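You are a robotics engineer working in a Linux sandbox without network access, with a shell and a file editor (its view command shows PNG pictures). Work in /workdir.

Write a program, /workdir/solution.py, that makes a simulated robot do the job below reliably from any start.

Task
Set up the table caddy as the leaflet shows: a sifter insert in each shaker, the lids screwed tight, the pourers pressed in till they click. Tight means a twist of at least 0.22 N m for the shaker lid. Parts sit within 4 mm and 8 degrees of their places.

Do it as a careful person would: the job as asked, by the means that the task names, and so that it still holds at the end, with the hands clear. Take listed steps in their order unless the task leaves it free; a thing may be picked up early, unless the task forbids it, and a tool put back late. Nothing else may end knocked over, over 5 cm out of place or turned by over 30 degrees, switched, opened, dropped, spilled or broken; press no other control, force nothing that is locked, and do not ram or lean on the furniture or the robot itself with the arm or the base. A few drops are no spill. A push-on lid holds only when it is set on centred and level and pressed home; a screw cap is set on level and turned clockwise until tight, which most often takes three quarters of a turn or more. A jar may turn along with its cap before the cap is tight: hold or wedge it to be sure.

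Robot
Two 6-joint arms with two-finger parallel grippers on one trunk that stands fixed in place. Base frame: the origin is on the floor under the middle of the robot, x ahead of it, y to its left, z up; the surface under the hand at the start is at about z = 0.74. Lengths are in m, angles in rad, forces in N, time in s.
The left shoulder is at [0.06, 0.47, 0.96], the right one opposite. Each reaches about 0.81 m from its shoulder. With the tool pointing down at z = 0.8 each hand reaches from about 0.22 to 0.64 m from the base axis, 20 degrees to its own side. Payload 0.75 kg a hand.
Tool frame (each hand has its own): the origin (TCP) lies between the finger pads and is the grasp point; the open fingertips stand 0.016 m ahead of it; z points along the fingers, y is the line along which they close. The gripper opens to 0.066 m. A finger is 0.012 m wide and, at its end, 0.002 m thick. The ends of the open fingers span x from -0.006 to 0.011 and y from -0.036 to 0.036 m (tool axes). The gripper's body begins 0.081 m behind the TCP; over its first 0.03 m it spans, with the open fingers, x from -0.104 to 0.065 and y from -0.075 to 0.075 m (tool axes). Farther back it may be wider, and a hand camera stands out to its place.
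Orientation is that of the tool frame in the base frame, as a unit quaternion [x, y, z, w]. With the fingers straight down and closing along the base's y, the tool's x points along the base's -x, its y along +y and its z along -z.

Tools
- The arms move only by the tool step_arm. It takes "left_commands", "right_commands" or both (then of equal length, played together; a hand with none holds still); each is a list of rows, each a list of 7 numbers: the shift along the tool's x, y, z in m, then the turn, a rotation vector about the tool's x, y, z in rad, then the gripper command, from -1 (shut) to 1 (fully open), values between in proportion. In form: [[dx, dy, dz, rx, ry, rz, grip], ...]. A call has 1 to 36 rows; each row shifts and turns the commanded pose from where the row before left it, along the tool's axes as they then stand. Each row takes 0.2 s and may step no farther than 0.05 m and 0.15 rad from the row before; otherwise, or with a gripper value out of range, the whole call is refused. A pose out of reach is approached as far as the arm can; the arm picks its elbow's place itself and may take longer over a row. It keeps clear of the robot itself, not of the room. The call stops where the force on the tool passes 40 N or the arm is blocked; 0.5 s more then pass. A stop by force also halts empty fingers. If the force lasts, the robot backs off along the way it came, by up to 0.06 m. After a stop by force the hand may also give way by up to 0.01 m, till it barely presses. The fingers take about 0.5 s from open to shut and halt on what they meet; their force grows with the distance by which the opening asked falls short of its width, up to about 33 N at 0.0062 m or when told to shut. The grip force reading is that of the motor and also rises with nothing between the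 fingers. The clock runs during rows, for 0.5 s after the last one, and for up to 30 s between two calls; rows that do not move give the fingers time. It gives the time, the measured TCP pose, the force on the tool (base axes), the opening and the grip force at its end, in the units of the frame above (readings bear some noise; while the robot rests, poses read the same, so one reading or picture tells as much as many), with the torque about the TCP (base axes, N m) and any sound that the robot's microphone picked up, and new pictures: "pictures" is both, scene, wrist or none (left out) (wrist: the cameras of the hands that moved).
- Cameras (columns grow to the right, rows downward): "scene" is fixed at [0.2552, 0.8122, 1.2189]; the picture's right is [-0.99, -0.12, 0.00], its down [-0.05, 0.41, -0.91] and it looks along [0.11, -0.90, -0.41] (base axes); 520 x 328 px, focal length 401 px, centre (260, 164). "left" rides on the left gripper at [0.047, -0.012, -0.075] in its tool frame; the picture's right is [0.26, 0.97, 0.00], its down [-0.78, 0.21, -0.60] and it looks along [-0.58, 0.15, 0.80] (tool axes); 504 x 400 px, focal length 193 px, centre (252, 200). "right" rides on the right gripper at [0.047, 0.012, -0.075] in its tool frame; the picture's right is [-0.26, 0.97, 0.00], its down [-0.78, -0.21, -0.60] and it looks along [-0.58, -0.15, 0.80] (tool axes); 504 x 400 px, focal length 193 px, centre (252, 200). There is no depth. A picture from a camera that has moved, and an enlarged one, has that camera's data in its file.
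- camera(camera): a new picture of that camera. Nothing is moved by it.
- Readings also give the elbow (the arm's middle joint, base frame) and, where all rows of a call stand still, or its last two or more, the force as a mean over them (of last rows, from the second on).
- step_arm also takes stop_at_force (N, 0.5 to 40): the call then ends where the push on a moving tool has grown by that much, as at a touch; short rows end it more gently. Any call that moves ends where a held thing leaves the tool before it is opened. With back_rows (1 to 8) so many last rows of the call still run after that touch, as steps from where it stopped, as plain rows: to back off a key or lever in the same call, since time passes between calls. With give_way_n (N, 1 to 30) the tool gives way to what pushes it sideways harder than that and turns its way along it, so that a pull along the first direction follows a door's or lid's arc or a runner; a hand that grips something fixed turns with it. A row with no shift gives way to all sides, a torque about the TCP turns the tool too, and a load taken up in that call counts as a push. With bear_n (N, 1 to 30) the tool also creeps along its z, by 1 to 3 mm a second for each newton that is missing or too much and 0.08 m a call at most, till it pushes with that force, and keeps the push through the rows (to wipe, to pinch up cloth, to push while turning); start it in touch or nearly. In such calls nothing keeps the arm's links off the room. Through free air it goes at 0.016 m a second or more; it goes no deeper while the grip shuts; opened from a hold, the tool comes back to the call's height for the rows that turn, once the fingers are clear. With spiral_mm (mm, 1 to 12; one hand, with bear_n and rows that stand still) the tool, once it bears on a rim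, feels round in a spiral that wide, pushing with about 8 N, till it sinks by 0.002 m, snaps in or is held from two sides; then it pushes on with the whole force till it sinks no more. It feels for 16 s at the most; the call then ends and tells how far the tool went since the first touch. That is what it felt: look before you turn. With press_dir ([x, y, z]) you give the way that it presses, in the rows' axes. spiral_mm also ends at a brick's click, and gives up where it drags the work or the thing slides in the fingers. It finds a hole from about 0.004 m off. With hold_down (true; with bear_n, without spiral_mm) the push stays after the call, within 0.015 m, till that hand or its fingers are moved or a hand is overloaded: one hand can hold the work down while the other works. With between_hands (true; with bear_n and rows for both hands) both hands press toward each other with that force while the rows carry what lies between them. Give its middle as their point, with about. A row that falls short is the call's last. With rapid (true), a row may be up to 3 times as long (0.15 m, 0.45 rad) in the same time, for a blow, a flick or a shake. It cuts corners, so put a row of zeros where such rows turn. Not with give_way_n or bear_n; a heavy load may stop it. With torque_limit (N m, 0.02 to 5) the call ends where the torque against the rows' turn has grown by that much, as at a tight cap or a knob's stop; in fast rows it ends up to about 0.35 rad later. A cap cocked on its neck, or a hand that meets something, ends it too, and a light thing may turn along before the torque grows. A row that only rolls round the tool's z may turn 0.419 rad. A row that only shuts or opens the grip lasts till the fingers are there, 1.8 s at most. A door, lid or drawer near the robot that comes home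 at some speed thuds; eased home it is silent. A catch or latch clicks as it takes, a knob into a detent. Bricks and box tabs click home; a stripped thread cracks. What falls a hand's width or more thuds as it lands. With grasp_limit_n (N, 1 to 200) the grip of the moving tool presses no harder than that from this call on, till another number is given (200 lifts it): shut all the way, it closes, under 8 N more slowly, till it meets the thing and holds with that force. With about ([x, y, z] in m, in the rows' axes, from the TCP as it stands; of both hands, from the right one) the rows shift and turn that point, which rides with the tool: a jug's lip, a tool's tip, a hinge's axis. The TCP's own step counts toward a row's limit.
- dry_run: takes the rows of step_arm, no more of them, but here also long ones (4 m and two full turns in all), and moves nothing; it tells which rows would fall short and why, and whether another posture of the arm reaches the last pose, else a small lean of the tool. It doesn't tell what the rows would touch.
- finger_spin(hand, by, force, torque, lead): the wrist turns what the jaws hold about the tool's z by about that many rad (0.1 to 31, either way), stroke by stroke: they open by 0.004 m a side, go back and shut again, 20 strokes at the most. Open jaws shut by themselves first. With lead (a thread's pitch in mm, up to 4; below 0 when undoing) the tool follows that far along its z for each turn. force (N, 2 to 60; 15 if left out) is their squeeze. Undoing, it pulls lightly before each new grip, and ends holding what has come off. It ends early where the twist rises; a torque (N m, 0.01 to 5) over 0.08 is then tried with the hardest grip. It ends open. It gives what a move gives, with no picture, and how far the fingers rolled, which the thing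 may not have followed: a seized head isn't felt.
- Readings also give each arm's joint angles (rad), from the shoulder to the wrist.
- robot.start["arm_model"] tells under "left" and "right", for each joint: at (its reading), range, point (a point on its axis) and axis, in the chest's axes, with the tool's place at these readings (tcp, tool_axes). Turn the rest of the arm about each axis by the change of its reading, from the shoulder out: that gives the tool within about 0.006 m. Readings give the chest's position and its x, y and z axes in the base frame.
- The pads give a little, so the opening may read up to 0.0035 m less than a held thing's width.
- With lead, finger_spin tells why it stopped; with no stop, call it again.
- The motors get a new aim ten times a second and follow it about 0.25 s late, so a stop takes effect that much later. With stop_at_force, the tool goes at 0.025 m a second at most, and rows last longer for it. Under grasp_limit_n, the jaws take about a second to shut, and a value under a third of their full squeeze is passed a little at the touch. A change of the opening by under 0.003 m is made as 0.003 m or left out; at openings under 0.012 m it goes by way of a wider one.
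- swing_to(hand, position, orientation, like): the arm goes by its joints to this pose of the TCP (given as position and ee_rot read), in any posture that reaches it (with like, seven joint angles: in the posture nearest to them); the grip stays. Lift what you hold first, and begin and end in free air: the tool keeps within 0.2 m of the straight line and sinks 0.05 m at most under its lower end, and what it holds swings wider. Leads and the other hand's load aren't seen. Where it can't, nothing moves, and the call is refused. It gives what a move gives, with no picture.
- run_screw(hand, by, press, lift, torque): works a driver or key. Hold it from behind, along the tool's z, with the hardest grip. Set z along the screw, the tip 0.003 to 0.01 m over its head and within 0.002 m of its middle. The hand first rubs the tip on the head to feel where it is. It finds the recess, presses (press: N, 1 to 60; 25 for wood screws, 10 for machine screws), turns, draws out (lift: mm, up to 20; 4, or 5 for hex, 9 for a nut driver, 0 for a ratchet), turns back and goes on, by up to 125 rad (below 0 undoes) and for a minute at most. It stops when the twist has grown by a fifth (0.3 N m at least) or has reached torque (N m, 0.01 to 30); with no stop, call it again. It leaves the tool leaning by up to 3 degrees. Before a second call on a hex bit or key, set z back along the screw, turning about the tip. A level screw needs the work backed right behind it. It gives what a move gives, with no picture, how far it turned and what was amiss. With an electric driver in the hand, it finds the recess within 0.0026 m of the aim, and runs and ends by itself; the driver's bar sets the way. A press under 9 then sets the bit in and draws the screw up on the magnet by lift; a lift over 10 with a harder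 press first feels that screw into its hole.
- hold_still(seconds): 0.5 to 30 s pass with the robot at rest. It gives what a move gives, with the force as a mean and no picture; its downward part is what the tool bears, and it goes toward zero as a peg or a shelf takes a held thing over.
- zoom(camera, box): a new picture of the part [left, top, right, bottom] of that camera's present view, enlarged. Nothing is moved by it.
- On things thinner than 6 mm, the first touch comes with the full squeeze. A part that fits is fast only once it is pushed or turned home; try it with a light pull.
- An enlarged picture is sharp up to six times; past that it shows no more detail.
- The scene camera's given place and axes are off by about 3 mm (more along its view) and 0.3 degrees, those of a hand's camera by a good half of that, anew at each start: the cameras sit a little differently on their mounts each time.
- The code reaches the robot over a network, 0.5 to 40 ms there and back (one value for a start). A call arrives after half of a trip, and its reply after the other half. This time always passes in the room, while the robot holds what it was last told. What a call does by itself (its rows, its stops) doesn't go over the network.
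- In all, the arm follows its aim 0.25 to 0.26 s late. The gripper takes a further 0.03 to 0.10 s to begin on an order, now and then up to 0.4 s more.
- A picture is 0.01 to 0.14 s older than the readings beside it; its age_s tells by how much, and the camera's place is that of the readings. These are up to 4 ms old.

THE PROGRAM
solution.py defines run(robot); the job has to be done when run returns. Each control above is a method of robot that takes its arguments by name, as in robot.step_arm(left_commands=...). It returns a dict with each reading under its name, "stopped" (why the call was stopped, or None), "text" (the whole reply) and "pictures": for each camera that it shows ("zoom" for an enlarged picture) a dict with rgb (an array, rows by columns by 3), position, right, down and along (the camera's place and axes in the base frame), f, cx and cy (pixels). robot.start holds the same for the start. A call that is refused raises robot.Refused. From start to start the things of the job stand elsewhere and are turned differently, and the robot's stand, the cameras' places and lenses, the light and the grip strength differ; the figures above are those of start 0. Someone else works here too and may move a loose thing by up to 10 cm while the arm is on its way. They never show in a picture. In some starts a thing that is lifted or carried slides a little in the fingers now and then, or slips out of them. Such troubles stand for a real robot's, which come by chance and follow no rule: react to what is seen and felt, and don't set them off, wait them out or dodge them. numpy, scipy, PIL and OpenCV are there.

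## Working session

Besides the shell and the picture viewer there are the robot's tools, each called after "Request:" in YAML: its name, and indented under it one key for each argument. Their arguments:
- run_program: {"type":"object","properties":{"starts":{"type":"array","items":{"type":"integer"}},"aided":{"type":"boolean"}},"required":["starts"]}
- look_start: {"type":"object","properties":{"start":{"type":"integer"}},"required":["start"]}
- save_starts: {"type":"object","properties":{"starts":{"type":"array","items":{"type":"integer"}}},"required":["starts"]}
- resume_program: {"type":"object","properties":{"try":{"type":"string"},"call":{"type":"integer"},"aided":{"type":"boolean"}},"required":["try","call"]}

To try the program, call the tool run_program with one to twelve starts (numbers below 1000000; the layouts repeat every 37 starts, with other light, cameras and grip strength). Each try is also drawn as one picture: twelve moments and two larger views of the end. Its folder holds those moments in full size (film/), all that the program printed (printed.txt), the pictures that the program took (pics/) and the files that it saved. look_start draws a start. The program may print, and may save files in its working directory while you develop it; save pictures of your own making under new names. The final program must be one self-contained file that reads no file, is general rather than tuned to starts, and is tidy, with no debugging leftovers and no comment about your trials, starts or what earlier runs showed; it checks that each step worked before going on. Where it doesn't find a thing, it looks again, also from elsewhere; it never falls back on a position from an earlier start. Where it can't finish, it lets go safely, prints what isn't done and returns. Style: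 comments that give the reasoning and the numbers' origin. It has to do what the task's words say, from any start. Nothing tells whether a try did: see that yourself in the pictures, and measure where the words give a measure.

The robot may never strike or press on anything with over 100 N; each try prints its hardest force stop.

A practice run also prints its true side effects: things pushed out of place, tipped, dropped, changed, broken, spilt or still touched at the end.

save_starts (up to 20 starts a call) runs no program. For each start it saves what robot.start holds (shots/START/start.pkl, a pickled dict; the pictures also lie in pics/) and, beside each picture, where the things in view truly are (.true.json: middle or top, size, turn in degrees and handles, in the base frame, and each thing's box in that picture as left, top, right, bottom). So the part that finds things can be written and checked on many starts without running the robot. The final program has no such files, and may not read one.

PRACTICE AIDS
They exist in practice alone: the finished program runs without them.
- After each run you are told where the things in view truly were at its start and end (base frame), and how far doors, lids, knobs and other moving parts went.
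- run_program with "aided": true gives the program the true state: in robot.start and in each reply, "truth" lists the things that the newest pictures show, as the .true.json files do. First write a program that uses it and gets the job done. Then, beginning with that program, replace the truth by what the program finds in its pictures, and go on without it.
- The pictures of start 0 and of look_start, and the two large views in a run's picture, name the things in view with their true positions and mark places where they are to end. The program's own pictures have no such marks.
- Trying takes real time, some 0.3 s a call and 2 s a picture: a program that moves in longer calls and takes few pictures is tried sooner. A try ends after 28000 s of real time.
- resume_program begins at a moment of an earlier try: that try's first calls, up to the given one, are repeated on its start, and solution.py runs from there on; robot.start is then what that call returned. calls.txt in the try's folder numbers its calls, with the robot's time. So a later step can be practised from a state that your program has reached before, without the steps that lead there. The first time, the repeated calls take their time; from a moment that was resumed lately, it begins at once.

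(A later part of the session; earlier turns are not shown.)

Request:
run_program:
  starts: [234,225,207,208,209,210,211,212,213,214,215,216]

```text
start 234: the program ran to its end; ended at 2811 s after 2289 calls; force stops 0; side effects: none; picture: runs/056_start234/film.png
truly, at the start (base frame, m): wooden caddy block middle [0.51, -0.094, 0.768], turned -5.0 degrees; chilli flakes shaker middle [0.645, 0.307, 0.793], turned -90.0 degrees; sifter insert middle [0.565, 0.307, 0.76], turned -90.0 degrees; oregano shaker middle [0.645, 0.171, 0.793], turned -90.0 degrees; sifter insert middle [0.561, 0.223, 0.76], turned 93.0 degrees; hard cheese shaker middle [0.697, 0.373, 0.793], turned -153.0 degrees; sifter insert middle [0.388, 0.302, 0.76], turned -172.0 degrees; salt shaker middle [0.411, 0.402, 0.793], turned 44.0 degrees; sifter insert middle [0.485, 0.17, 0.76], turned 102.0 degrees; olive oil cruet middle [0.577, -0.45, 0.815], turned -77.0 degrees; chilli oil cruet middle [0.647, -0.458, 0.815], turned -68.0 degrees; vinegar cruet middle [0.45, -0.451, 0.815], turned 180.0 degrees; toothpick pot middle [0.667, -0.379, 0.785], turned 96.0 degrees; table card middle [0.553, -0.35, 0.808], turned -90.0 degrees; shaker lid middle [0.465, 0.262, 0.764], turned 144.0 degrees; shaker lid middle [0.377, 0.183, 0.761], turned -116.0 degrees
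truly, at the end (base frame, m): wooden caddy block middle [0.476, -0.106, 0.767], turned -8.0 degrees; chilli flakes shaker middle [0.366, -0.133, 0.799], turned 170.0 degrees; oregano shaker middle [0.436, -0.142, 0.799], turned 80.0 degrees; hard cheese shaker middle [0.505, -0.152, 0.8], turned -9.0 degrees; salt shaker middle [0.574, -0.162, 0.801], turned 83.0 degrees; sifter insert middle [0.451, -0.068, 0.767], turned 63.0 degrees; olive oil cruet middle [0.376, -0.062, 0.821], turned -10.0 degrees; chilli oil cruet middle [0.621, -0.334, 0.815], turned -42.0 degrees; vinegar cruet middle [0.514, -0.081, 0.822], turned -10.0 degrees; toothpick pot middle [0.584, -0.099, 0.793], turned -151.0 degrees; table card middle [0.589, -0.057, 0.812], turned -8.0 degrees; shaker lid middle [0.504, -0.152, 0.838], turned 40.0 degrees; shaker lid middle [0.376, 0.182, 0.76], turned -118.0 degrees; shaker lid middle [0.435, -0.142, 0.837], turned -74.0 degrees; shaker lid middle [0.366, -0.133, 0.837], turned -128.0 degrees; pourer middle [0.475, -0.23, 0.791], turned -90.0 degrees
Not done: insert of the salt, lid of the salt, chilli oil, pourer of the chilli oil.
t 2811 cpu 86 7 troubles

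start 225: the program ran to its end; ended at 2171 s after 1689 calls; force stops 0; side effects: none; picture: runs/056_start225/film.png
truly, at the start (base frame, m): wooden caddy block middle [0.558, -0.014, 0.768], turned -89.0 degrees; chilli flakes shaker middle [0.622, 0.314, 0.793], turned -89.0 degrees; sifter insert middle [0.542, 0.312, 0.76], turned -89.0 degrees; oregano shaker middle [0.625, 0.178, 0.793], turned -89.0 degrees; sifter insert middle [0.545, 0.176, 0.76], turned -89.0 degrees; hard cheese shaker middle [0.402, 0.206, 0.793], turned -89.0 degrees; sifter insert middle [0.691, 0.26, 0.754], turned -15.0 degrees; salt shaker middle [0.399, 0.312, 0.793], turned -143.0 degrees; sifter insert middle [0.427, 0.149, 0.76], turned 77.0 degrees; olive oil cruet middle [0.469, -0.55, 0.768], turned -179.0 degrees; chilli oil cruet middle [0.376, -0.256, 0.815], turned 162.0 degrees; vinegar cruet middle [0.799, -0.313, 0.762], turned 2.0 degrees; toothpick pot middle [0.662, -0.4, 0.785], turned -126.0 degrees; table card middle [0.541, -0.345, 0.808], turned -89.0 degrees; shaker lid middle [0.383, 0.073, 0.764], turned -166.0 degrees; shaker lid middle [0.481, 0.24, 0.764], turned -48.0 degrees
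truly, at the end (base frame, m): wooden caddy block middle [0.523, -0.019, 0.768], turned -92.0 degrees; chilli flakes shaker middle [0.485, 0.086, 0.801], turned 178.0 degrees; oregano shaker middle [0.483, 0.016, 0.801], turned 178.0 degrees; hard cheese shaker middle [0.48, -0.053, 0.801], turned -94.0 degrees; salt shaker middle [0.478, -0.123, 0.801], turned 176.0 degrees; olive oil cruet middle [0.556, 0.085, 0.823], turned -1.0 degrees; chilli oil cruet middle [0.554, 0.015, 0.823], turned 91.0 degrees; vinegar cruet middle [0.552, -0.055, 0.823], turned 178.0 degrees; toothpick pot middle [0.539, -0.126, 0.793], turned -127.0 degrees; table card middle [0.584, -0.127, 0.812], turned -91.0 degrees; shaker lid middle [0.483, 0.017, 0.839], turned 61.0 degrees; shaker lid middle [0.478, -0.123, 0.839], turned -16.0 degrees; shaker lid middle [0.48, -0.053, 0.839], turned 72.0 degrees; shaker lid middle [0.485, 0.086, 0.839], turned -43.0 degrees; pourer middle [0.556, 0.085, 0.9], turned -89.0 degrees; pourer middle [0.552, -0.055, 0.9], turned -93.0 degrees
The caddy is set up.
t 2171 cpu 91 4 troubles

start 207: the program ran to its end; ended at 1885 s after 1456 calls; force stops 0; side effects: none; picture: runs/056_start207/film.png
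truly, at the start (base frame, m): wooden caddy block middle [0.458, -0.046, 0.768], turned 89.0 degrees; chilli flakes shaker middle [0.545, 0.307, 0.793], turned -90.0 degrees; sifter insert middle [0.465, 0.307, 0.76], turned -90.0 degrees; oregano shaker middle [0.545, 0.171, 0.793], turned -90.0 degrees; sifter insert middle [0.465, 0.171, 0.76], turned -90.0 degrees; hard cheese shaker middle [0.345, 0.173, 0.793], turned -163.0 degrees; sifter insert middle [0.323, 0.347, 0.76], turned -30.0 degrees; salt shaker middle [0.6, 0.385, 0.793], turned -157.0 degrees; sifter insert middle [0.616, 0.279, 0.753], turned 98.0 degrees; olive oil cruet middle [0.3, -0.401, 0.815], turned -150.0 degrees; chilli oil cruet middle [0.584, -0.56, 0.762], turned 67.0 degrees; vinegar cruet middle [0.288, -0.325, 0.815], turned -43.0 degrees; toothpick pot middle [0.313, -0.151, 0.785], turned 129.0 degrees; table card middle [0.453, -0.35, 0.808], turned -90.0 degrees; shaker lid middle [0.305, 0.088, 0.764], turned -159.0 degrees; shaker lid middle [0.466, 0.234, 0.764], turned 148.0 degrees
truly, at the end (base frame, m): wooden caddy block middle [0.454, -0.046, 0.768], turned 90.0 degrees; chilli flakes shaker middle [0.496, -0.151, 0.801], turned 177.0 degrees; oregano shaker middle [0.496, -0.081, 0.801], turned 178.0 degrees; hard cheese shaker middle [0.496, -0.011, 0.801], turned -92.0 degrees; salt shaker middle [0.496, 0.059, 0.801], turned 88.0 degrees; olive oil cruet middle [0.424, -0.151, 0.823], turned 92.0 degrees; chilli oil cruet middle [0.424, -0.081, 0.823], turned 92.0 degrees; vinegar cruet middle [0.424, -0.011, 0.823], turned -179.0 degrees; toothpick pot middle [0.434, 0.059, 0.793], turned 66.0 degrees; table card middle [0.39, 0.058, 0.812], turned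 -90.0 degrees; shaker lid middle [0.496, -0.151, 0.839], turned -173.0 degrees; shaker lid middle [0.496, -0.011, 0.839], turned 75.0 degrees; shaker lid middle [0.496, -0.081, 0.839], turned 145.0 degrees; shaker lid middle [0.496, 0.059, 0.839], turned -42.0 degrees; pourer middle [0.424, -0.151, 0.9], turned 90.0 degrees; pourer middle [0.424, -0.081, 0.9], turned 88.0 degrees
The caddy is set up.
t 1885 cpu 58 1 troubles

start 208: the program ran to its end; ended at 1765 s after 1374 calls; force stops 0; side effects: none; picture: runs/056_start208/film.png
truly, at the start (base frame, m): wooden caddy block middle [0.525, -0.02, 0.768], turned -90.0 degrees; chilli flakes shaker middle [0.579, 0.273, 0.793], turned -108.0 degrees; sifter insert middle [0.515, 0.307, 0.76], turned -90.0 degrees; oregano shaker middle [0.598, 0.19, 0.793], turned -166.0 degrees; sifter insert middle [0.515, 0.171, 0.76], turned -90.0 degrees; hard cheese shaker middle [0.632, 0.372, 0.793], turned -163.0 degrees; sifter insert middle [0.327, 0.286, 0.755], turned 96.0 degrees; salt shaker middle [0.346, 0.211, 0.793], turned -3.0 degrees; sifter insert middle [0.355, 0.376, 0.76], turned -137.0 degrees; olive oil cruet middle [0.628, -0.453, 0.815], turned -112.0 degrees; chilli oil cruet middle [0.37, -0.102, 0.815], turned 97.0 degrees; vinegar cruet middle [0.529, -0.458, 0.815], turned 52.0 degrees; toothpick pot middle [0.34, -0.206, 0.785], turned 87.0 degrees; table card middle [0.503, -0.35, 0.808], turned -90.0 degrees; shaker lid middle [0.424, 0.336, 0.764], turned -166.0 degrees; shaker lid middle [0.406, 0.15, 0.764], turned -83.0 degrees
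truly, at the end (base frame, m): wooden caddy block middle [0.521, -0.018, 0.768], turned -91.0 degrees; chilli flakes shaker middle [0.48, 0.088, 0.801], turned 177.0 degrees; oregano shaker middle [0.48, 0.018, 0.801], turned 87.0 degrees; hard cheese shaker middle [0.479, -0.052, 0.801], turned 87.0 degrees; salt shaker middle [0.478, -0.122, 0.801], turned 177.0 degrees; olive oil cruet middle [0.553, 0.087, 0.823], turned 90.0 degrees; chilli oil cruet middle [0.551, 0.017, 0.823], turned 177.0 degrees; vinegar cruet middle [0.551, -0.053, 0.823], turned 91.0 degrees; toothpick pot middle [0.54, -0.122, 0.793], turned 72.0 degrees; table card middle [0.584, -0.124, 0.812], turned 89.0 degrees; shaker lid middle [0.479, -0.052, 0.839], turned 47.0 degrees; shaker lid middle [0.48, 0.088, 0.839], turned 173.0 degrees; shaker lid middle [0.478, -0.122, 0.839], turned -110.0 degrees; shaker lid middle [0.48, 0.018, 0.839], turned -37.0 degrees; pourer middle [0.553, 0.087, 0.9], turned -86.0 degrees; pourer middle [0.551, -0.053, 0.9], turned -91.0 degrees
The caddy is set up.
t 1765 cpu 55 2 troubles

start 209: the program ran to its end; ended at 1919 s after 1497 calls; force stops 1, the hardest at 40 N; side effects: none; picture: runs/056_start209/film.png
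truly, at the start (base frame, m): wooden caddy block middle [0.525, -0.02, 0.768], turned -90.0 degrees; chilli flakes shaker middle [0.595, 0.307, 0.793], turned -90.0 degrees; sifter insert middle [0.501, 0.311, 0.76], turned 113.0 degrees; oregano shaker middle [0.595, 0.171, 0.793], turned -90.0 degrees; sifter insert middle [0.515, 0.171, 0.76], turned -90.0 degrees; hard cheese shaker middle [0.642, 0.246, 0.793], turned 88.0 degrees; sifter insert middle [0.654, 0.375, 0.76], turned -85.0 degrees; salt shaker middle [0.436, 0.388, 0.793], turned -177.0 degrees; sifter insert middle [0.342, 0.215, 0.76], turned 119.0 degrees; olive oil cruet middle [0.444, -0.568, 0.762], turned 66.0 degrees; chilli oil cruet middle [0.353, -0.023, 0.815], turned 6.0 degrees; vinegar cruet middle [0.754, -0.373, 0.762], turned -95.0 degrees; toothpick pot middle [0.579, -0.261, 0.785], turned -131.0 degrees; table card middle [0.503, -0.35, 0.808], turned -90.0 degrees; shaker lid middle [0.435, 0.307, 0.764], turned -90.0 degrees; shaker lid middle [0.356, 0.319, 0.764], turned 134.0 degrees
truly, at the end (base frame, m): wooden caddy block middle [0.525, -0.02, 0.768], turned -90.0 degrees; chilli flakes shaker middle [0.483, 0.085, 0.801], turned 178.0 degrees; oregano shaker middle [0.483, 0.015, 0.801], turned 179.0 degrees; hard cheese shaker middle [0.483, -0.055, 0.801], turned -2.0 degrees; salt shaker middle [0.483, -0.125, 0.801], turned 178.0 degrees; olive oil cruet middle [0.555, 0.085, 0.823], turned -88.0 degrees; chilli oil cruet middle [0.555, 0.015, 0.823], turned 91.0 degrees; vinegar cruet middle [0.555, -0.055, 0.823], turned 89.0 degrees; toothpick pot middle [0.546, -0.125, 0.793], turned -130.0 degrees; table card middle [0.592, -0.126, 0.812], turned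 -90.0 degrees; shaker lid middle [0.483, 0.085, 0.839], turned 137.0 degrees; shaker lid middle [0.483, 0.015, 0.839], turned -132.0 degrees; shaker lid middle [0.483, -0.055, 0.839], turned -132.0 degrees; shaker lid middle [0.483, -0.125, 0.839], turned 96.0 degrees; pourer middle [0.555, 0.085, 0.9], turned -86.0 degrees; pourer middle [0.555, 0.015, 0.9], turned -89.0 degrees
The caddy is set up.
t 1919 cpu 73 5 troubles

start 210: the program ran to its end; ended at 1714 s after 1384 calls; force stops 0; side effects: none; picture: runs/056_start210/film.png
truly, at the start (base frame, m): wooden caddy block middle [0.446, -0.025, 0.768], turned 178.0 degrees; chilli flakes shaker middle [0.545, 0.307, 0.793], turned -90.0 degrees; sifter insert middle [0.474, 0.269, 0.76], turned 119.0 degrees; oregano shaker middle [0.529, 0.165, 0.793], turned -3.0 degrees; sifter insert middle [0.456, 0.155, 0.76], turned -172.0 degrees; hard cheese shaker middle [0.665, 0.374, 0.768], turned -87.0 degrees; sifter insert middle [0.468, 0.339, 0.76], turned -162.0 degrees; salt shaker middle [0.374, 0.172, 0.793], turned 150.0 degrees; sifter insert middle [0.382, 0.307, 0.76], turned -41.0 degrees; olive oil cruet middle [0.604, -0.281, 0.815], turned -177.0 degrees; chilli oil cruet middle [0.313, -0.278, 0.815], turned -177.0 degrees; vinegar cruet middle [0.531, -0.561, 0.762], turned -166.0 degrees; toothpick pot middle [0.566, -0.334, 0.785], turned -88.0 degrees; table card middle [0.453, -0.35, 0.808], turned -90.0 degrees; shaker lid middle [0.316, 0.29, 0.764], turned -12.0 degrees; shaker lid middle [0.274, 0.175, 0.759], turned 125.0 degrees
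truly, at the end (base frame, m): wooden caddy block middle [0.446, -0.025, 0.768], turned 178.0 degrees; chilli flakes shaker middle [0.552, 0.014, 0.801], turned 176.0 degrees; oregano shaker middle [0.482, 0.017, 0.801], turned -3.0 degrees; hard cheese shaker middle [0.412, 0.018, 0.801], turned -94.0 degrees; salt shaker middle [0.342, 0.02, 0.801], turned -93.0 degrees; olive oil cruet middle [0.55, -0.058, 0.823], turned -180.0 degrees; chilli oil cruet middle [0.48, -0.056, 0.823], turned -1.0 degrees; vinegar cruet middle [0.41, -0.054, 0.823], turned -93.0 degrees; table card middle [0.339, -0.085, 0.812], turned -1.0 degrees; shaker lid middle [0.342, 0.02, 0.839], turned 113.0 degrees; shaker lid middle [0.552, 0.014, 0.839], turned -166.0 degrees; shaker lid middle [0.412, 0.018, 0.839], turned 83.0 degrees; shaker lid middle [0.482, 0.017, 0.839], turned -9.0 degrees; pourer middle [0.41, -0.054, 0.9], turned 179.0 degrees; pourer middle [0.48, -0.056, 0.9], turned 177.0 degrees; pourer middle [0.55, -0.058, 0.9], turned 178.0 degrees
The caddy is set up.
t 1714 cpu 66 1 troubles

start 211: the program ran to its end; ended at 1758 s after 1408 calls; force stops 0; side effects: none; picture: runs/056_start211/film.png
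truly, at the start (base frame, m): wooden caddy block middle [0.475, -0.02, 0.768], turned -90.0 degrees; chilli flakes shaker middle [0.545, 0.307, 0.793], turned -90.0 degrees; sifter insert middle [0.465, 0.307, 0.76], turned -90.0 degrees; oregano shaker middle [0.545, 0.171, 0.793], turned -90.0 degrees; sifter insert middle [0.465, 0.171, 0.76], turned -90.0 degrees; hard cheese shaker middle [0.662, 0.273, 0.762], turned 11.0 degrees; sifter insert middle [0.277, 0.146, 0.754], turned 82.0 degrees; salt shaker middle [0.576, 0.383, 0.793], turned -14.0 degrees; sifter insert middle [0.388, 0.216, 0.76], turned 69.0 degrees; olive oil cruet middle [0.523, -0.404, 0.815], turned -70.0 degrees; chilli oil cruet middle [0.595, -0.407, 0.815], turned -95.0 degrees; vinegar cruet middle [0.602, -0.319, 0.815], turned -172.0 degrees; toothpick pot middle [0.531, -0.251, 0.785], turned 64.0 degrees; table card middle [0.453, -0.35, 0.808], turned -90.0 degrees; shaker lid middle [0.494, 0.395, 0.764], turned 139.0 degrees; shaker lid middle [0.309, 0.254, 0.764], turned -62.0 degrees
truly, at the end (base frame, m): wooden caddy block middle [0.473, -0.02, 0.768], turned -90.0 degrees; chilli flakes shaker middle [0.432, 0.086, 0.801], turned 178.0 degrees; oregano shaker middle [0.431, 0.016, 0.801], turned 178.0 degrees; hard cheese shaker middle [0.431, -0.054, 0.801], turned 88.0 degrees; salt shaker middle [0.431, -0.124, 0.801], turned -2.0 degrees; olive oil cruet middle [0.504, 0.085, 0.823], turned 180.0 degrees; chilli oil cruet middle [0.504, 0.015, 0.823], turned -3.0 degrees; vinegar cruet middle [0.503, -0.055, 0.823], turned 180.0 degrees; toothpick pot middle [0.492, -0.125, 0.793], turned 48.0 degrees; table card middle [0.537, -0.125, 0.812], turned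 -90.0 degrees; shaker lid middle [0.431, 0.016, 0.839], turned 6.0 degrees; shaker lid middle [0.432, 0.086, 0.839], turned 111.0 degrees; shaker lid middle [0.431, -0.124, 0.839], turned 69.0 degrees; shaker lid middle [0.431, -0.054, 0.839], turned -38.0 degrees; pourer middle [0.504, 0.015, 0.9], turned -88.0 degrees; pourer middle [0.503, -0.055, 0.9], turned -90.0 degrees
The caddy is set up.
t 1758 cpu 68 4 troubles

start 212: the program ran to its end; ended at 2305 s after 1900 calls; force stops 0; side effects: none; picture: runs/056_start212/film.png
truly, at the start (base frame, m): wooden caddy block middle [0.525, -0.07, 0.768], turned -90.0 degrees; chilli flakes shaker middle [0.595, 0.257, 0.793], turned -90.0 degrees; sifter insert middle [0.526, 0.232, 0.76], turned -100.0 degrees; oregano shaker middle [0.595, 0.121, 0.793], turned -90.0 degrees; sifter insert middle [0.515, 0.121, 0.76], turned -90.0 degrees; hard cheese shaker middle [0.624, 0.325, 0.793], turned -89.0 degrees; sifter insert middle [0.376, 0.118, 0.76], turned 162.0 degrees; salt shaker middle [0.619, 0.197, 0.793], turned -6.0 degrees; sifter insert middle [0.341, 0.056, 0.76], turned -19.0 degrees; olive oil cruet middle [0.485, -0.598, 0.768], turned 179.0 degrees; chilli oil cruet middle [0.587, -0.313, 0.815], turned -158.0 degrees; vinegar cruet middle [0.368, -0.167, 0.815], turned -89.0 degrees; toothpick pot middle [0.699, -0.395, 0.755], turned 87.0 degrees; table card middle [0.503, -0.4, 0.808], turned -90.0 degrees; shaker lid middle [0.323, 0.214, 0.759], turned -146.0 degrees; shaker lid middle [0.364, 0.335, 0.764], turned -93.0 degrees
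truly, at the end (base frame, m): wooden caddy block middle [0.524, -0.069, 0.768], turned -90.0 degrees; chilli flakes shaker middle [0.482, 0.036, 0.801], turned -2.0 degrees; oregano shaker middle [0.482, -0.034, 0.801], turned -90.0 degrees; hard cheese shaker middle [0.482, -0.104, 0.801], turned -92.0 degrees; salt shaker middle [0.482, -0.174, 0.801], turned 90.0 degrees; olive oil cruet middle [0.555, 0.036, 0.823], turned -89.0 degrees; chilli oil cruet middle [0.555, -0.033, 0.823], turned -180.0 degrees; vinegar cruet middle [0.554, -0.104, 0.823], turned -180.0 degrees; toothpick pot middle [0.545, -0.173, 0.793], turned 105.0 degrees; table card middle [0.554, -0.147, 0.805], turned -96.0 degrees; shaker lid middle [0.482, -0.174, 0.839], turned 12.0 degrees; shaker lid middle [0.482, -0.034, 0.839], turned 122.0 degrees; shaker lid middle [0.482, -0.104, 0.839], turned -65.0 degrees; shaker lid middle [0.482, 0.036, 0.839], turned -94.0 degrees; pourer middle [0.555, 0.036, 0.9], turned -90.0 degrees; pourer middle [0.555, -0.033, 0.9], turned -86.0 degrees
Not done: card.
t 2305 cpu 80 9 troubles

start 213: the program ran to its end; ended at 1950 s after 1508 calls; force stops 1, the hardest at 40 N; side effects: none; picture: runs/056_start213/film.png
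truly, at the start (base frame, m): wooden caddy block middle [0.525, -0.12, 0.768], turned -90.0 degrees; chilli flakes shaker middle [0.595, 0.207, 0.793], turned -90.0 degrees; sifter insert middle [0.514, 0.191, 0.76], turned 176.0 degrees; oregano shaker middle [0.522, 0.065, 0.793], turned 13.0 degrees; sifter insert middle [0.455, 0.108, 0.76], turned -153.0 degrees; hard cheese shaker middle [0.592, 0.294, 0.793], turned -55.0 degrees; sifter insert middle [0.515, 0.275, 0.76], turned -90.0 degrees; salt shaker middle [0.595, 0.139, 0.793], turned -90.0 degrees; sifter insert middle [0.408, 0.282, 0.76], turned 27.0 degrees; olive oil cruet middle [0.574, -0.389, 0.815], turned 84.0 degrees; chilli oil cruet middle [0.756, -0.356, 0.762], turned -46.0 degrees; vinegar cruet middle [0.556, -0.659, 0.762], turned 144.0 degrees; toothpick pot middle [0.701, -0.503, 0.755], turned -94.0 degrees; table card middle [0.503, -0.45, 0.808], turned -90.0 degrees; shaker lid middle [0.377, 0.106, 0.764], turned 57.0 degrees; shaker lid middle [0.364, -0.144, 0.764], turned 58.0 degrees
truly, at the end (base frame, m): wooden caddy block middle [0.523, -0.119, 0.768], turned -90.0 degrees; chilli flakes shaker middle [0.481, -0.014, 0.801], turned -92.0 degrees; sifter insert middle [0.481, -0.083, 0.839], turned 112.0 degrees; oregano shaker middle [0.481, -0.084, 0.801], turned -2.0 degrees; sifter insert middle [0.48, -0.014, 0.839], turned 135.0 degrees; hard cheese shaker middle [0.482, -0.154, 0.801], turned -2.0 degrees; salt shaker middle [0.482, -0.224, 0.801], turned 89.0 degrees; olive oil cruet middle [0.553, -0.013, 0.823], turned 88.0 degrees; chilli oil cruet middle [0.553, -0.083, 0.823], turned -178.0 degrees; vinegar cruet middle [0.554, -0.153, 0.823],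 turned 0.0 degrees; toothpick pot middle [0.545, -0.224, 0.793], turned 66.0 degrees; table card middle [0.59, -0.222, 0.812], turned -90.0 degrees; shaker lid middle [0.481, -0.084, 0.839], turned 79.0 degrees; shaker lid middle [0.481, -0.014, 0.839], turned -2.0 degrees; shaker lid middle [0.482, -0.154, 0.839], turned -24.0 degrees; shaker lid middle [0.482, -0.224, 0.839], turned -105.0 degrees
The caddy is set up.
t 1950 cpu 76 1 troubles

start 214: the program ran to its end; ended at 1595 s after 1231 calls; force stops 0; side effects: none; picture: runs/056_start214/film.png
truly, at the start (base frame, m): wooden caddy block middle [0.44, -0.029, 0.768], turned -160.0 degrees; chilli flakes shaker middle [0.545, 0.307, 0.793], turned -90.0 degrees; sifter insert middle [0.413, 0.251, 0.76], turned 100.0 degrees; oregano shaker middle [0.545, 0.171, 0.793], turned -90.0 degrees; sifter insert middle [0.487, 0.205, 0.76], turned -1.0 degrees; hard cheese shaker middle [0.545, 0.375, 0.793], turned -90.0 degrees; sifter insert middle [0.317, 0.337, 0.76], turned -144.0 degrees; salt shaker middle [0.58, 0.238, 0.793], turned 68.0 degrees; sifter insert middle [0.306, 0.274, 0.76], turned 61.0 degrees; olive oil cruet middle [0.392, -0.454, 0.815], turned -115.0 degrees; chilli oil cruet middle [0.547, -0.278, 0.815], turned 144.0 degrees; vinegar cruet middle [0.699, -0.338, 0.762], turned -84.0 degrees; toothpick pot middle [0.299, -0.416, 0.785], turned -103.0 degrees; table card middle [0.453, -0.35, 0.808], turned -90.0 degrees; shaker lid middle [0.385, 0.307, 0.764], turned -90.0 degrees; shaker lid middle [0.349, 0.174, 0.764], turned 102.0 degrees
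truly, at the end (base frame, m): wooden caddy block middle [0.439, -0.027, 0.768], turned -159.0 degrees; chilli flakes shaker middle [0.522, 0.049, 0.801], turned -72.0 degrees; oregano shaker middle [0.457, 0.024, 0.801], turned 18.0 degrees; hard cheese shaker middle [0.391, 0.0, 0.801], turned 110.0 degrees; salt shaker middle [0.326, -0.025, 0.801], turned -72.0 degrees; olive oil cruet middle [0.548, -0.019, 0.823], turned 20.0 degrees; chilli oil cruet middle [0.482, -0.043, 0.823], turned -157.0 degrees; vinegar cruet middle [0.417, -0.068, 0.823], turned 21.0 degrees; toothpick pot middle [0.348, -0.082, 0.793], turned 98.0 degrees; table card middle [0.362, -0.124, 0.812], turned 21.0 degrees; shaker lid middle [0.326, -0.025, 0.839], turned -38.0 degrees; shaker lid middle [0.391, 0.0, 0.839], turned 165.0 degrees; shaker lid middle [0.457, 0.024, 0.839], turned 161.0 degrees; shaker lid middle [0.522, 0.049, 0.839], turned -155.0 degrees; pourer middle [0.482, -0.043, 0.9], turned -161.0 degrees; pourer middle [0.417, -0.068, 0.9], turned -158.0 degrees
The caddy is set up.
t 1595 cpu 53 3 troubles

start 215: the program ran to its end; ended at 1546 s after 1228 calls; force stops 0; side effects: none; picture: runs/056_start215/film.png
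truly, at the start (base frame, m): wooden caddy block middle [0.475, -0.07, 0.768], turned -90.0 degrees; chilli flakes shaker middle [0.545, 0.257, 0.793], turned -90.0 degrees; sifter insert middle [0.465, 0.257, 0.76], turned -90.0 degrees; oregano shaker middle [0.545, 0.121, 0.793], turned -90.0 degrees; sifter insert middle [0.465, 0.121, 0.76], turned -90.0 degrees; hard cheese shaker middle [0.516, 0.341, 0.793], turned -179.0 degrees; sifter insert middle [0.374, 0.177, 0.76], turned 48.0 degrees; salt shaker middle [0.598, 0.189, 0.793], turned 24.0 degrees; sifter insert middle [0.465, 0.189, 0.76], turned -90.0 degrees; olive oil cruet middle [0.418, -0.493, 0.815], turned 174.0 degrees; chilli oil cruet middle [0.559, -0.275, 0.815], turned -62.0 degrees; vinegar cruet middle [0.556, -0.477, 0.815], turned -25.0 degrees; toothpick pot middle [0.326, -0.326, 0.785], turned -169.0 degrees; table card middle [0.453, -0.4, 0.808], turned -90.0 degrees; shaker lid middle [0.273, 0.265, 0.759], turned 168.0 degrees; shaker lid middle [0.305, 0.062, 0.764], turned -141.0 degrees
truly, at the end (base frame, m): wooden caddy block middle [0.474, -0.069, 0.768], turned -90.0 degrees; chilli flakes shaker middle [0.432, 0.036, 0.801], turned -92.0 degrees; oregano shaker middle [0.432, -0.034, 0.801], turned 178.0 degrees; hard cheese shaker middle [0.432, -0.104, 0.801], turned 88.0 degrees; salt shaker middle [0.432, -0.174, 0.801], turned 178.0 degrees; olive oil cruet middle [0.504, 0.036, 0.823], turned 3.0 degrees; chilli oil cruet middle [0.504, -0.034, 0.823], turned -88.0 degrees; vinegar cruet middle [0.504, -0.104, 0.823], turned -89.0 degrees; toothpick pot middle [0.495, -0.173, 0.793], turned -169.0 degrees; table card middle [0.538, -0.173, 0.812],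 turned -90.0 degrees; shaker lid middle [0.432, -0.104, 0.839], turned -88.0 degrees; shaker lid middle [0.432, 0.036, 0.839], turned -93.0 degrees; shaker lid middle [0.432, -0.174, 0.839], turned 142.0 degrees; shaker lid middle [0.432, -0.034, 0.839], turned -116.0 degrees; pourer middle [0.504, -0.104, 0.9], turned -92.0 degrees; pourer middle [0.504, 0.036, 0.9], turned -92.0 degrees
The caddy is set up.
t 1546 cpu 44 1 troubles

start 216: the program ran to its end; ended at 1918 s after 1520 calls; force stops 0; side effects: none; picture: runs/056_start216/film.png
truly, at the start (base frame, m): wooden caddy block middle [0.475, -0.12, 0.768], turned -90.0 degrees; chilli flakes shaker middle [0.545, 0.207, 0.793], turned -90.0 degrees; sifter insert middle [0.465, 0.207, 0.76], turned -90.0 degrees; oregano shaker middle [0.545, 0.071, 0.793], turned -90.0 degrees; sifter insert middle [0.485, 0.121, 0.76], turned -92.0 degrees; hard cheese shaker middle [0.684, 0.136, 0.762], turned -132.0 degrees; sifter insert middle [0.299, 0.315, 0.76], turned -121.0 degrees; salt shaker middle [0.325, 0.162, 0.793], turned 1.0 degrees; sifter insert middle [0.288, -0.029, 0.76], turned -99.0 degrees; olive oil cruet middle [0.701, -0.505, 0.762], turned -85.0 degrees; chilli oil cruet middle [0.304, -0.39, 0.815], turned -108.0 degrees; vinegar cruet middle [0.365, -0.542, 0.815], turned -14.0 degrees; toothpick pot middle [0.472, -0.515, 0.785], turned -11.0 degrees; table card middle [0.453, -0.45, 0.808], turned -90.0 degrees; shaker lid middle [0.32, 0.043, 0.764], turned 115.0 degrees; shaker lid middle [0.385, 0.071, 0.764], turned -90.0 degrees
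truly, at the end (base frame, m): wooden caddy block middle [0.475, -0.12, 0.768], turned -90.0 degrees; chilli flakes shaker middle [0.432, -0.015, 0.801], turned 178.0 degrees; sifter insert middle [0.433, -0.154, 0.839], turned 171.0 degrees; oregano shaker middle [0.433, -0.085, 0.801], turned 178.0 degrees; hard cheese shaker middle [0.433, -0.155, 0.801], turned 88.0 degrees; sifter insert middle [0.433, -0.225, 0.839], turned -137.0 degrees; salt shaker middle [0.433, -0.225, 0.801], turned -2.0 degrees; olive oil cruet middle [0.504, -0.015, 0.823], turned -92.0 degrees; chilli oil cruet middle [0.505, -0.085, 0.823], turned -2.0 degrees; vinegar cruet middle [0.504, -0.155, 0.823], turned -90.0 degrees; toothpick pot middle [0.495, -0.225, 0.793], turned 48.0 degrees; table card middle [0.538, -0.226, 0.812], turned -90.0 degrees; shaker lid middle [0.432, -0.015, 0.839], turned -140.0 degrees; shaker lid middle [0.433, -0.155, 0.839], turned -178.0 degrees; shaker lid middle [0.433, -0.225, 0.839], turned 37.0 degrees; shaker lid middle [0.433, -0.085, 0.839], turned 82.0 degrees
The caddy is set up.
t 1918 cpu 74 3 troubles
```

```bash
cd /workdir; cp -r src src_056; grep -E "TROUBLE|LEG|SLIDE|ADRIFT|EXC|REFOUND|DROPPED|!!|slid" runs/056_start234/log.txt | grep -v "torque" | cut -c1-170 | head -60
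```

```text
210 181 SLIDE right [-0.035 -0.015 0.000] [0.440 -0.130 0.785]
221 205  slid [-4.1 2.4 1.4] [12.9, 9.8, -7.2]
222 206  slid [-0.0 1.2 1.7] [12.3, 9.2, -8.5]
228 211 LEG chilli flakes left 2.259 0.045 0.044 0.6 [0.646 0.309 0.795] chilli flakes [0.368 -0.144 0.762]
277 269 LEG salt left 3.23 0.045 0.044 0.3 [0.411 0.403 0.794] None [0.458 0.049 0.754]
304 304 LEG salt right 0.1819 0.045 0.044 0.45 [0.455 0.050 0.792] salt [0.577 -0.158 0.762]
353 362 LEG cheese left 3.475 0.045 0.044 0.6 [0.698 0.375 0.794] None [0.458 0.046 0.754]
380 396 LEG cheese right 0.1976 0.045 0.044 0.45 [0.464 0.041 0.792] cheese [0.508 -0.154 0.762]
415 436 LEG oregano left 4.007 0.045 0.044 0.6 [0.647 0.172 0.795] None [0.458 0.049 0.754]
442 469 LEG oregano right 0.74 0.045 0.044 0.45 [0.459 0.049 0.793] oregano [0.438 -0.145 0.762]
477 513 LEG insert left 0.7941 0.036 0.01389 0.6 [0.562 0.224 0.762] chilli flakes [0.370 -0.133 0.833]
512 558 LEG insert left 3.08 0.036 0.01227 0.3 [0.565 0.308 0.762] None [0.418 -0.035 0.782]
538 585 LEG insert right 0.04 0.036 0.01227 0.3 [0.421 -0.036 0.788] oregano [0.440 -0.142 0.833]
572 625 LEG insert left 3.08 0.036 0.01227 0.3 [0.487 0.171 0.761] None [0.418 -0.036 0.782]
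600 655 LEG insert right 0.04 0.036 0.01227 0.3 [0.421 -0.039 0.788] cheese [0.509 -0.150 0.833]
615 675 TROUBLE the fingers missed the insert
925 1022 LEG insert left 3.08 0.036 0.01227 0.3 [0.389 0.302 0.761] None [0.418 -0.035 0.782]
952 1049 LEG insert right 0.04 0.036 0.01227 0.3 [0.428 -0.040 0.788] cheese [0.509 -0.149 0.833]
1219 1308 TROUBLE no hand gets to see the place
1219 1308 LEG lid left 0.8823 0.046 0.012 0.6 [0.634 0.242 0.765] chilli flakes [0.371 -0.129 0.835]
1310 1476 LEG lid left 3.08 0.046 0.012 0.3 [0.551 0.388 0.764] None [0.419 -0.034 0.782]
1338 1507 LEG lid right 0.04 0.046 0.012 0.3 [0.419 -0.034 0.791] oregano [0.440 -0.141 0.835]
1444 1693 LEG lid left 3.109 0.046 0.012 0.3 [0.466 0.263 0.764] None [0.423 -0.031 0.782]
1472 1723 LEG lid right 0.04 0.046 0.012 0.3 [0.421 -0.029 0.791] cheese [0.509 -0.148 0.835]
1545 1850 LEG toothpicks right 4.092 0.03 0.04 -0.45 [0.671 -0.378 0.786] toothpicks [0.588 -0.099 0.762]
1579 1894 LEG card right 4.949 0.002 0.075 0.75 [0.557 -0.350 0.808] card [0.596 -0.055 0.762]
1633 1946 LEG olive oil right 0.04 0.045 0.073 0.3 [0.581 -0.450 0.816] olive oil [0.383 -0.056 0.762]
1684 2013 LEG vinegar right 0.07339 0.045 0.073 0.3 [0.454 -0.451 0.816] vinegar [0.521 -0.078 0.762]
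1719 2056 LEG chilli oil right 1.54 0.045 0.073 0.3 [0.651 -0.458 0.816] chilli oil [0.451 -0.066 0.762]
1802 2154 TROUBLE the chilli oil does not go in
1818 2170 LEG chilli oil right 1.759 0.0244 0.113 0.45 [0.648 -0.261 0.815] chilli oil [0.450 -0.069 0.762]
1894 2254 TROUBLE the chilli oil does not go in
1909 2270 LEG chilli oil left 2.186 0.0244 0.113 0.6 [0.456 0.051 0.815] chilli oil [0.448 -0.071 0.762]
1988 2362 TROUBLE the chilli oil does not go in
2004 2380 LEG chilli oil right 2.832 0.0244 0.113 -0.6 [0.454 0.052 0.814] chilli oil [0.448 -0.070 0.762]
2083 2492 TROUBLE the chilli oil does not go in
2100 2525 TROUBLE the chilli oil has moved
2136 2577 REFOUND chilli oil [0.625 -0.334 0.816] [-0.022 -0.001 0.001] 1
2136 2577 LEG pourer right 1.54 0.0242 0.024 0.3 [0.478 -0.300 0.790] olive oil [0.378 -0.061 0.866]
2163 2607 !! step_arm None snap
2217 2720 LEG pourer right 1.54 0.0242 0.024 0.3 [0.478 -0.370 0.790] vinegar [0.518 -0.080 0.866]
2244 2746 !! step_arm None snap
```

```bash
cd /workdir && awk '/LEG card/{f=1} f' runs/056_start212/log.txt | grep -v " way \| ck cpu" | cut -c1-150 | head -130
```

```text
1110 1473 LEG card right 1.662 0.002 0.075 0.45 [0.512 -0.398 0.809] card [0.599 -0.172 0.762]
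1125 1487 confirm card 0.8169 [1.0 0.1 0.0 -0.0 -2.7 -2.1]
1128 1490 confirm card 0.8186 [0.1 -0.0 0.0 -0.0 -0.0 -0.2]
1130 1492 at [0.1 -0.6 -0.6 0.2 -0.2 0.1]
1132 1494 grip 0.0009 0.002 [0.3 -0.1 0.2 0.3 -0.1 -0.3]
1138 1500 held 0.5781 [0.3 -1.2 -0.1 0.3 0.1 -0.1] 0.0009
1140 1501 caddy 0.5669 [0.0 -0.2 0.8 0.2 0.1 -0.3]
1142 1504  dip [2.3 0.3 8.3 0.9 0.1 -0.9] -2.549
1144 1506  dip [1.3 1.9 7.8 0.4 -0.6 0.1] 0.2789
1146 1508  dip [2.5 3.2 7.7 0.7 0.0 -0.4] -2.069
1148 1510  dip [2.6 0.6 7.4 0.3 -0.6 -0.3] 1.023
1150 1512  dip [1.8 2.6 6.7 0.4 0.1 -0.1] -1.317
1152 1514  dip [3.4 0.9 6.5 0.2 -0.7 0.1] -1.302
1154 1516  dip [3.2 0.8 6.7 0.4 -0.3 -0.3] -1.137
1156 1518  dip [3.1 -0.1 6.2 0.1 -0.8 -0.2] 2.786
1158 1520  dip [-0.0 1.4 5.6 0.3 0.6 -0.9] 0.8381
1163 1524 held 0.6622 [0.8 -1.8 -0.5 1.0 0.5 -0.9] 0.0009
1165 1526 caddy 0.5577 [-0.5 0.2 0.6 0.2 0.2 -0.1]
1167 1528  dip [2.3 1.5 8.2 0.7 0.2 -0.5] -2.17
1169 1530  dip [1.3 2.7 7.6 0.3 -0.5 0.1] 0.3555
1171 1532  dip [1.2 1.8 7.5 0.7 -0.0 -0.5] -1.143
1173 1534  dip [1.5 2.0 7.8 0.5 -0.6 -0.2] 1.428
1175 1536  dip [0.9 -0.4 7.8 0.3 -0.1 -0.5] -1.725
1177 1538  dip [3.2 -1.5 7.5 0.1 -1.0 -0.2] -2.424
1179 1540  dip [3.8 -2.1 7.7 0.5 -0.3 -0.7] -2.092
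1181 1543  dip [2.8 1.7 7.5 0.5 -0.6 0.1] 3.849
1183 1545  dip [1.1 0.8 7.3 0.4 0.1 -0.2] -0.8176
1188 1549 held 0.6694 [0.5 -0.9 -0.3 0.6 0.3 -0.7] 0.0009
1190 1550 caddy 0.5564 [0.3 0.5 0.4 0.2 0.1 0.1]
1192 1553  dip [2.6 -1.0 7.6 0.7 -0.1 -0.9] -3.119
1194 1555  dip [3.0 -1.9 7.8 0.5 -0.6 -0.4] -1.212
1196 1557  dip [2.3 -2.8 7.8 0.7 -0.1 -0.6] -1.2
1198 1559  dip [3.7 -2.5 7.5 0.5 -0.7 -0.6] 0.272
1200 1561  dip [3.8 -4.1 7.4 0.2 -0.2 -0.7] -3.05
1202 1563  dip [4.5 -3.4 7.6 0.6 -1.0 -0.5] -1.318
1204 1565  dip [4.8 -3.7 7.9 0.6 -0.2 -0.8] -0.8324
1206 1567  dip [4.3 -3.3 7.7 0.2 -0.7 -0.7] 3.201
1208 1569  dip [3.9 -3.8 7.4 0.4 -0.2 -1.1] -2.902
1213 1574 held 0.6594 [0.2 -0.0 -0.1 0.1 0.1 -0.3] 0.0009
1215 1575 caddy 0.5677 [0.8 -0.8 1.7 0.0 -0.0 0.2]
1217 1577  dip [2.8 0.5 6.3 0.4 -0.6 -0.4] -3.88
1219 1579  dip [3.0 0.9 6.1 0.5 -0.6 0.1] -0.6764
1221 1581  dip [1.7 -0.1 6.2 0.5 -0.3 -0.4] -0.5807
1223 1583  dip [2.1 -0.2 6.3 0.5 -0.5 -0.2] 2.05
1225 1585  dip [0.8 -2.2 6.2 0.4 -0.2 -0.3] -0.9547
1227 1587  dip [3.3 -2.6 6.2 0.5 -0.7 -0.2] -1.836
1229 1589  dip [3.6 -2.9 6.1 0.6 -0.6 -0.7] -2.148
1231 1591  dip [2.4 -0.4 6.0 0.6 -0.7 0.1] 4.204
1233 1593  dip [1.9 -1.5 6.1 0.3 -0.0 -0.7] -2.148
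1238 1598 held 0.6734 [0.0 0.3 0.0 0.0 0.0 -0.1] 0.0009
1240 1599 caddy 0.564 [-1.0 0.5 0.7 0.2 0.2 -0.3]
1242 1601  dip [1.3 0.1 7.2 0.9 -0.2 -0.3] -1.696
1244 1604  dip [3.4 1.0 7.3 0.7 -0.5 -0.1] -2.02
1246 1606  dip [2.1 -0.5 7.1 0.9 -0.3 -0.2] -1.37
1248 1608  dip [2.1 0.1 6.9 0.7 -0.8 -0.1] 1.598
1250 1610  dip [0.0 -0.7 7.3 0.0 -0.5 -0.0] -0.2033
1252 1612  dip [3.6 0.1 7.0 1.1 -0.1 -0.8] -1.651
1254 1614  dip [1.7 -0.2 7.2 0.8 -0.2 -0.6] 0.1374
1256 1616  dip [1.7 0.6 7.0 0.6 -0.6 -0.3] 3.536
1258 1618  dip [1.3 -1.0 6.7 0.5 0.1 -0.4] -2.318
1259 1619 TROUBLE the card does not go in
1266 1626 held 0.7634 [0.1 0.9 0.1 -0.2 0.1 -0.2] 0.0009
1268 1627 caddy 0.6925 [-0.1 -0.3 0.9 -0.0 -0.1 0.3]
1270 1630 down [12.5 9.2 22.3 2.8 -1.6 -2.3]
1270 1630 TROUBLE the card has landed on a pocket's rim
1278 1640 held 0.7586 [0.6 -0.8 -0.3 0.3 0.3 -0.7] 0.0009
1280 1641 caddy 0.5304 [0.3 -0.1 1.0 -0.1 -0.4 0.5]
1282 1644 down [20.1 -19.2 11.1 0.1 -1.5 -1.9]
1282 1644 TROUBLE the card has landed on a pocket's rim
1290 1657 held 0.7341 [-0.2 -0.8 0.1 1.3 0.2 0.0] 0.0009
1292 1658 caddy 0.6696 [-0.3 -0.2 1.0 -0.0 -0.1 -0.5]
1294 1661 down [11.0 13.5 26.0 2.2 -2.9 0.9]
1294 1661 TROUBLE the card has landed on a pocket's rim
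1301 1668 held 0.1842 [-0.6 0.7 0.4 -0.0 -0.2 0.8] 0.0009
1303 1669 caddy 0.6835 [0.1 0.0 1.6 -0.2 -0.1 -0.1]
1305 1672 down [4.7 -0.8 4.9 0.5 -0.4 -0.7]
1321 1685 confirm card 0.1041 [1.0 -5.4 -0.2 -2.2 1.1 -4.1]
1321 1685 TROUBLE the card has moved
1345 1711 still card 0.1354
1345 1711 faint card 2.127 [0.559 -0.126 0.797]
1359 1732 REFOUND card [0.559 -0.126 0.797] [-0.017 -0.017 -0.015] 2.487e-05
1562 1896 found 20 []
1562 1896 LEG vinegar right 0.16 0.045 0.073 0.45 [0.379 -0.164 0.817] vinegar [0.565 -0.102 0.762]
1566 1901 confirm vinegar 0.7649 [-0.2 1.3 -2.2 -0.0 0.0 0.1]
1569 1904 confirm vinegar 0.7991 [-0.0 -0.4 0.7 0.0 0.0 0.3]
1571 1906 at [0.0 0.1 0.2 -0.2 0.1 0.2]
1573 1908 grip 0.0447 0.045 [0.1 1.2 0.1 0.1 0.1 0.2]
1580 1919 held 0.7079 [1.7 -1.4 -1.8 1.0 0.9 0.1] 0.0447
1582 1920 caddy 0.7256 [0.3 -0.1 0.4 0.0 -0.1 0.1]
1584 1922  dip [-0.6 7.6 12.9 0.7 -1.4 1.1] 3.218
1586 1925  up [0.9 1.8 0.6]
1587 1926  in [2.8 0.9 0.6] [-15.3, -13.3, 11.8]
1588 1928  wiggle [2.5 1.5 0.5]
1592 1931 held 0.6918 [2.0 0.4 -1.2 0.0 1.6 0.5] 0.0447
1594 1932 caddy 0.6189 [0.0 0.1 0.1 0.1 -0.2 0.1]
1596 1935  dip [-0.9 -0.8 0.6 -0.4 0.0 -0.0] 1.03
1598 1938  up [-3.7 -1.3 -11.6]
1599 1938  in [-0.3 -1.2 -14.4] [2.1, 1.3, 2.4]
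1600 1940  in [1.7 -0.3 -15.1] [-1.8, -0.1, 10.6]
1601 1942  wiggle [1.1 -0.3 -15.0]
1607 1946 caddy 0.5583 [0.3 -0.3 0.5 0.0 -0.1 0.1]
1609 1948 SEATED vinegar vinegar 0.7455 [0.5 -1.2 0.2 -1.1 0.1 -1.6]
1609 1948 LEG chilli oil right 1.78 0.0244 0.113 0.6 [0.597 -0.312 0.817] chilli oil [0.565 -0.033 0.762]
1614 1954 confirm chilli oil 0.7154 [0.3 1.2 -1.2 -0.0 -0.0 0.5]
1617 1956 confirm chilli oil 0.7353 [0.0 0.0 0.1 -0.0 -0.0 0.2]
1619 1959 at [-0.4 -0.7 -0.9 0.4 -0.0 -0.1]
1621 1961 grip 0.0231 0.0244 [1.8 0.4 1.1 0.1 -0.3 -0.2]
1628 1968 held 0.7933 [0.4 0.8 -0.8 -0.3 0.1 0.1] 0.0231
1630 1970 caddy 0.5664 [0.1 0.3 0.4 0.1 -0.0 -0.0]
1632 1972  dip [-0.9 1.3 1.8 0.2 0.1 -0.0] 3.752
1634 1975  up [1.9 1.9 0.2]
1635 1976  in [4.7 4.7 -0.3] [-12.5, -9.7, 4.0]
1636 1978  wiggle [4.3 4.4 -0.3]
1640 1982 held 0.8202 [13.4 -1.6 -11.7 0.7 8.6 -0.1] 0.0231
1642 1983 caddy 0.5296 [-0.3 0.0 0.1 0.2 0.1 0.0]
1644 1986  dip [0.6 -0.2 0.6 0.1 -0.1 -0.1] 1.929
1646 1989  up [-0.1 -2.1 -7.2]
1647 1990  in [-0.5 0.5 -12.0] [0.6, 1.0, 2.3]
1648 1991  in [1.3 2.1 -17.0] [-2.7, -1.5, 5.8]
1654 1996 caddy 0.6391 [0.7 -0.4 1.1 -0.4 -0.4 -0.3]
1656 1997 SEATED chilli oil chilli oil 0.8191 [1.8 1.8 -0.9 0.3 -0.1 0.0]
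1656 1997 LEG olive oil right 9.802 0.0566 0.038 2.1 [0.493 -0.598 0.770] None [0.385 0.084 0.782]
1661 2010 confirm olive oil 0.6532 [0.9 0.7 0.3 -0.0 0.0 -0.6]
1664 2013 confirm olive oil 0.6129 [-0.4 0.4 0.2 -0.0 0.0 0.2]
1666 2015 at [1.3 -2.7 0.9 0.3 0.1 -0.2]
1668 2017 grip 0.0561 0.0566 [-2.5 0.5 -1.5 0.1 0.4 0.1]
1675 2031 held 0.6378 [-1.1 0.4 0.9 0.2 -0.8 1.0] 0.0561
1677 2033 down [1.6 2.7 2.0 0.6 -0.3 -0.3]
1683 2038 confirm olive oil 0.72 [1.9 0.4 0.6 0.0 -0.0 0.8]
1683 2038 LEG olive oil left 5.454 0.045 0.073 0.75 [0.418 0.140 0.783] olive oil [0.566 0.037 0.762]
```

```bash
cd /workdir && export OMP_NUM_THREADS=1 && cat dev/sp.py | head -30; python3 dev/sp.py 056_start212 1120-1140 1163 1165 1213 1215
```

```text
import sys,glob,cv2,numpy as np,os,functools
@functools.cache
def files(run):
    d='/workdir/runs/'+run;F=sorted((f for f in glob.glob(d+'/pics/*.png') if '/000_' not in f),key=lambda f:int(os.path.basename(f).split('_')[0]))
    C=[int(l.split()[0]) for l in open(d+'/calls.txt') if l.split()[-1] in('zoom','camera')]
    return dict(zip(C[len(C)-len(F):],F))
def tile(L,c=3,sc=.75):
    c=min(c,len(L));h,w=max(i.shape[0] for i in L),max(i.shape[1] for i in L)+6;W=np.zeros((h*-(-len(L)//c),w*c,3),'u1')
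    for k,im in enumerate(L): W[h*(k//c):][:im.shape[0],w*(k%c):w*(k%c)+im.shape[1]]=im
    cv2.imwrite('/workdir/m.png',cv2.resize(W,None,fx=sc,fy=sc,interpolation=cv2.INTER_AREA))
if __name__=='__main__':
    L=[]
    for a in sys.argv[1:]:
        if 'start' in a: run=a;continue
        lo,hi=(a.split('-')*2)[:2]
        for c,f in files(run).items():
            if int(lo)<=c<=int(hi): im=cv2.imread(f);cv2.putText(im,str(c),(4,16),0,.55,(255,0,255),1);L.append(im)
    tile(L)
```

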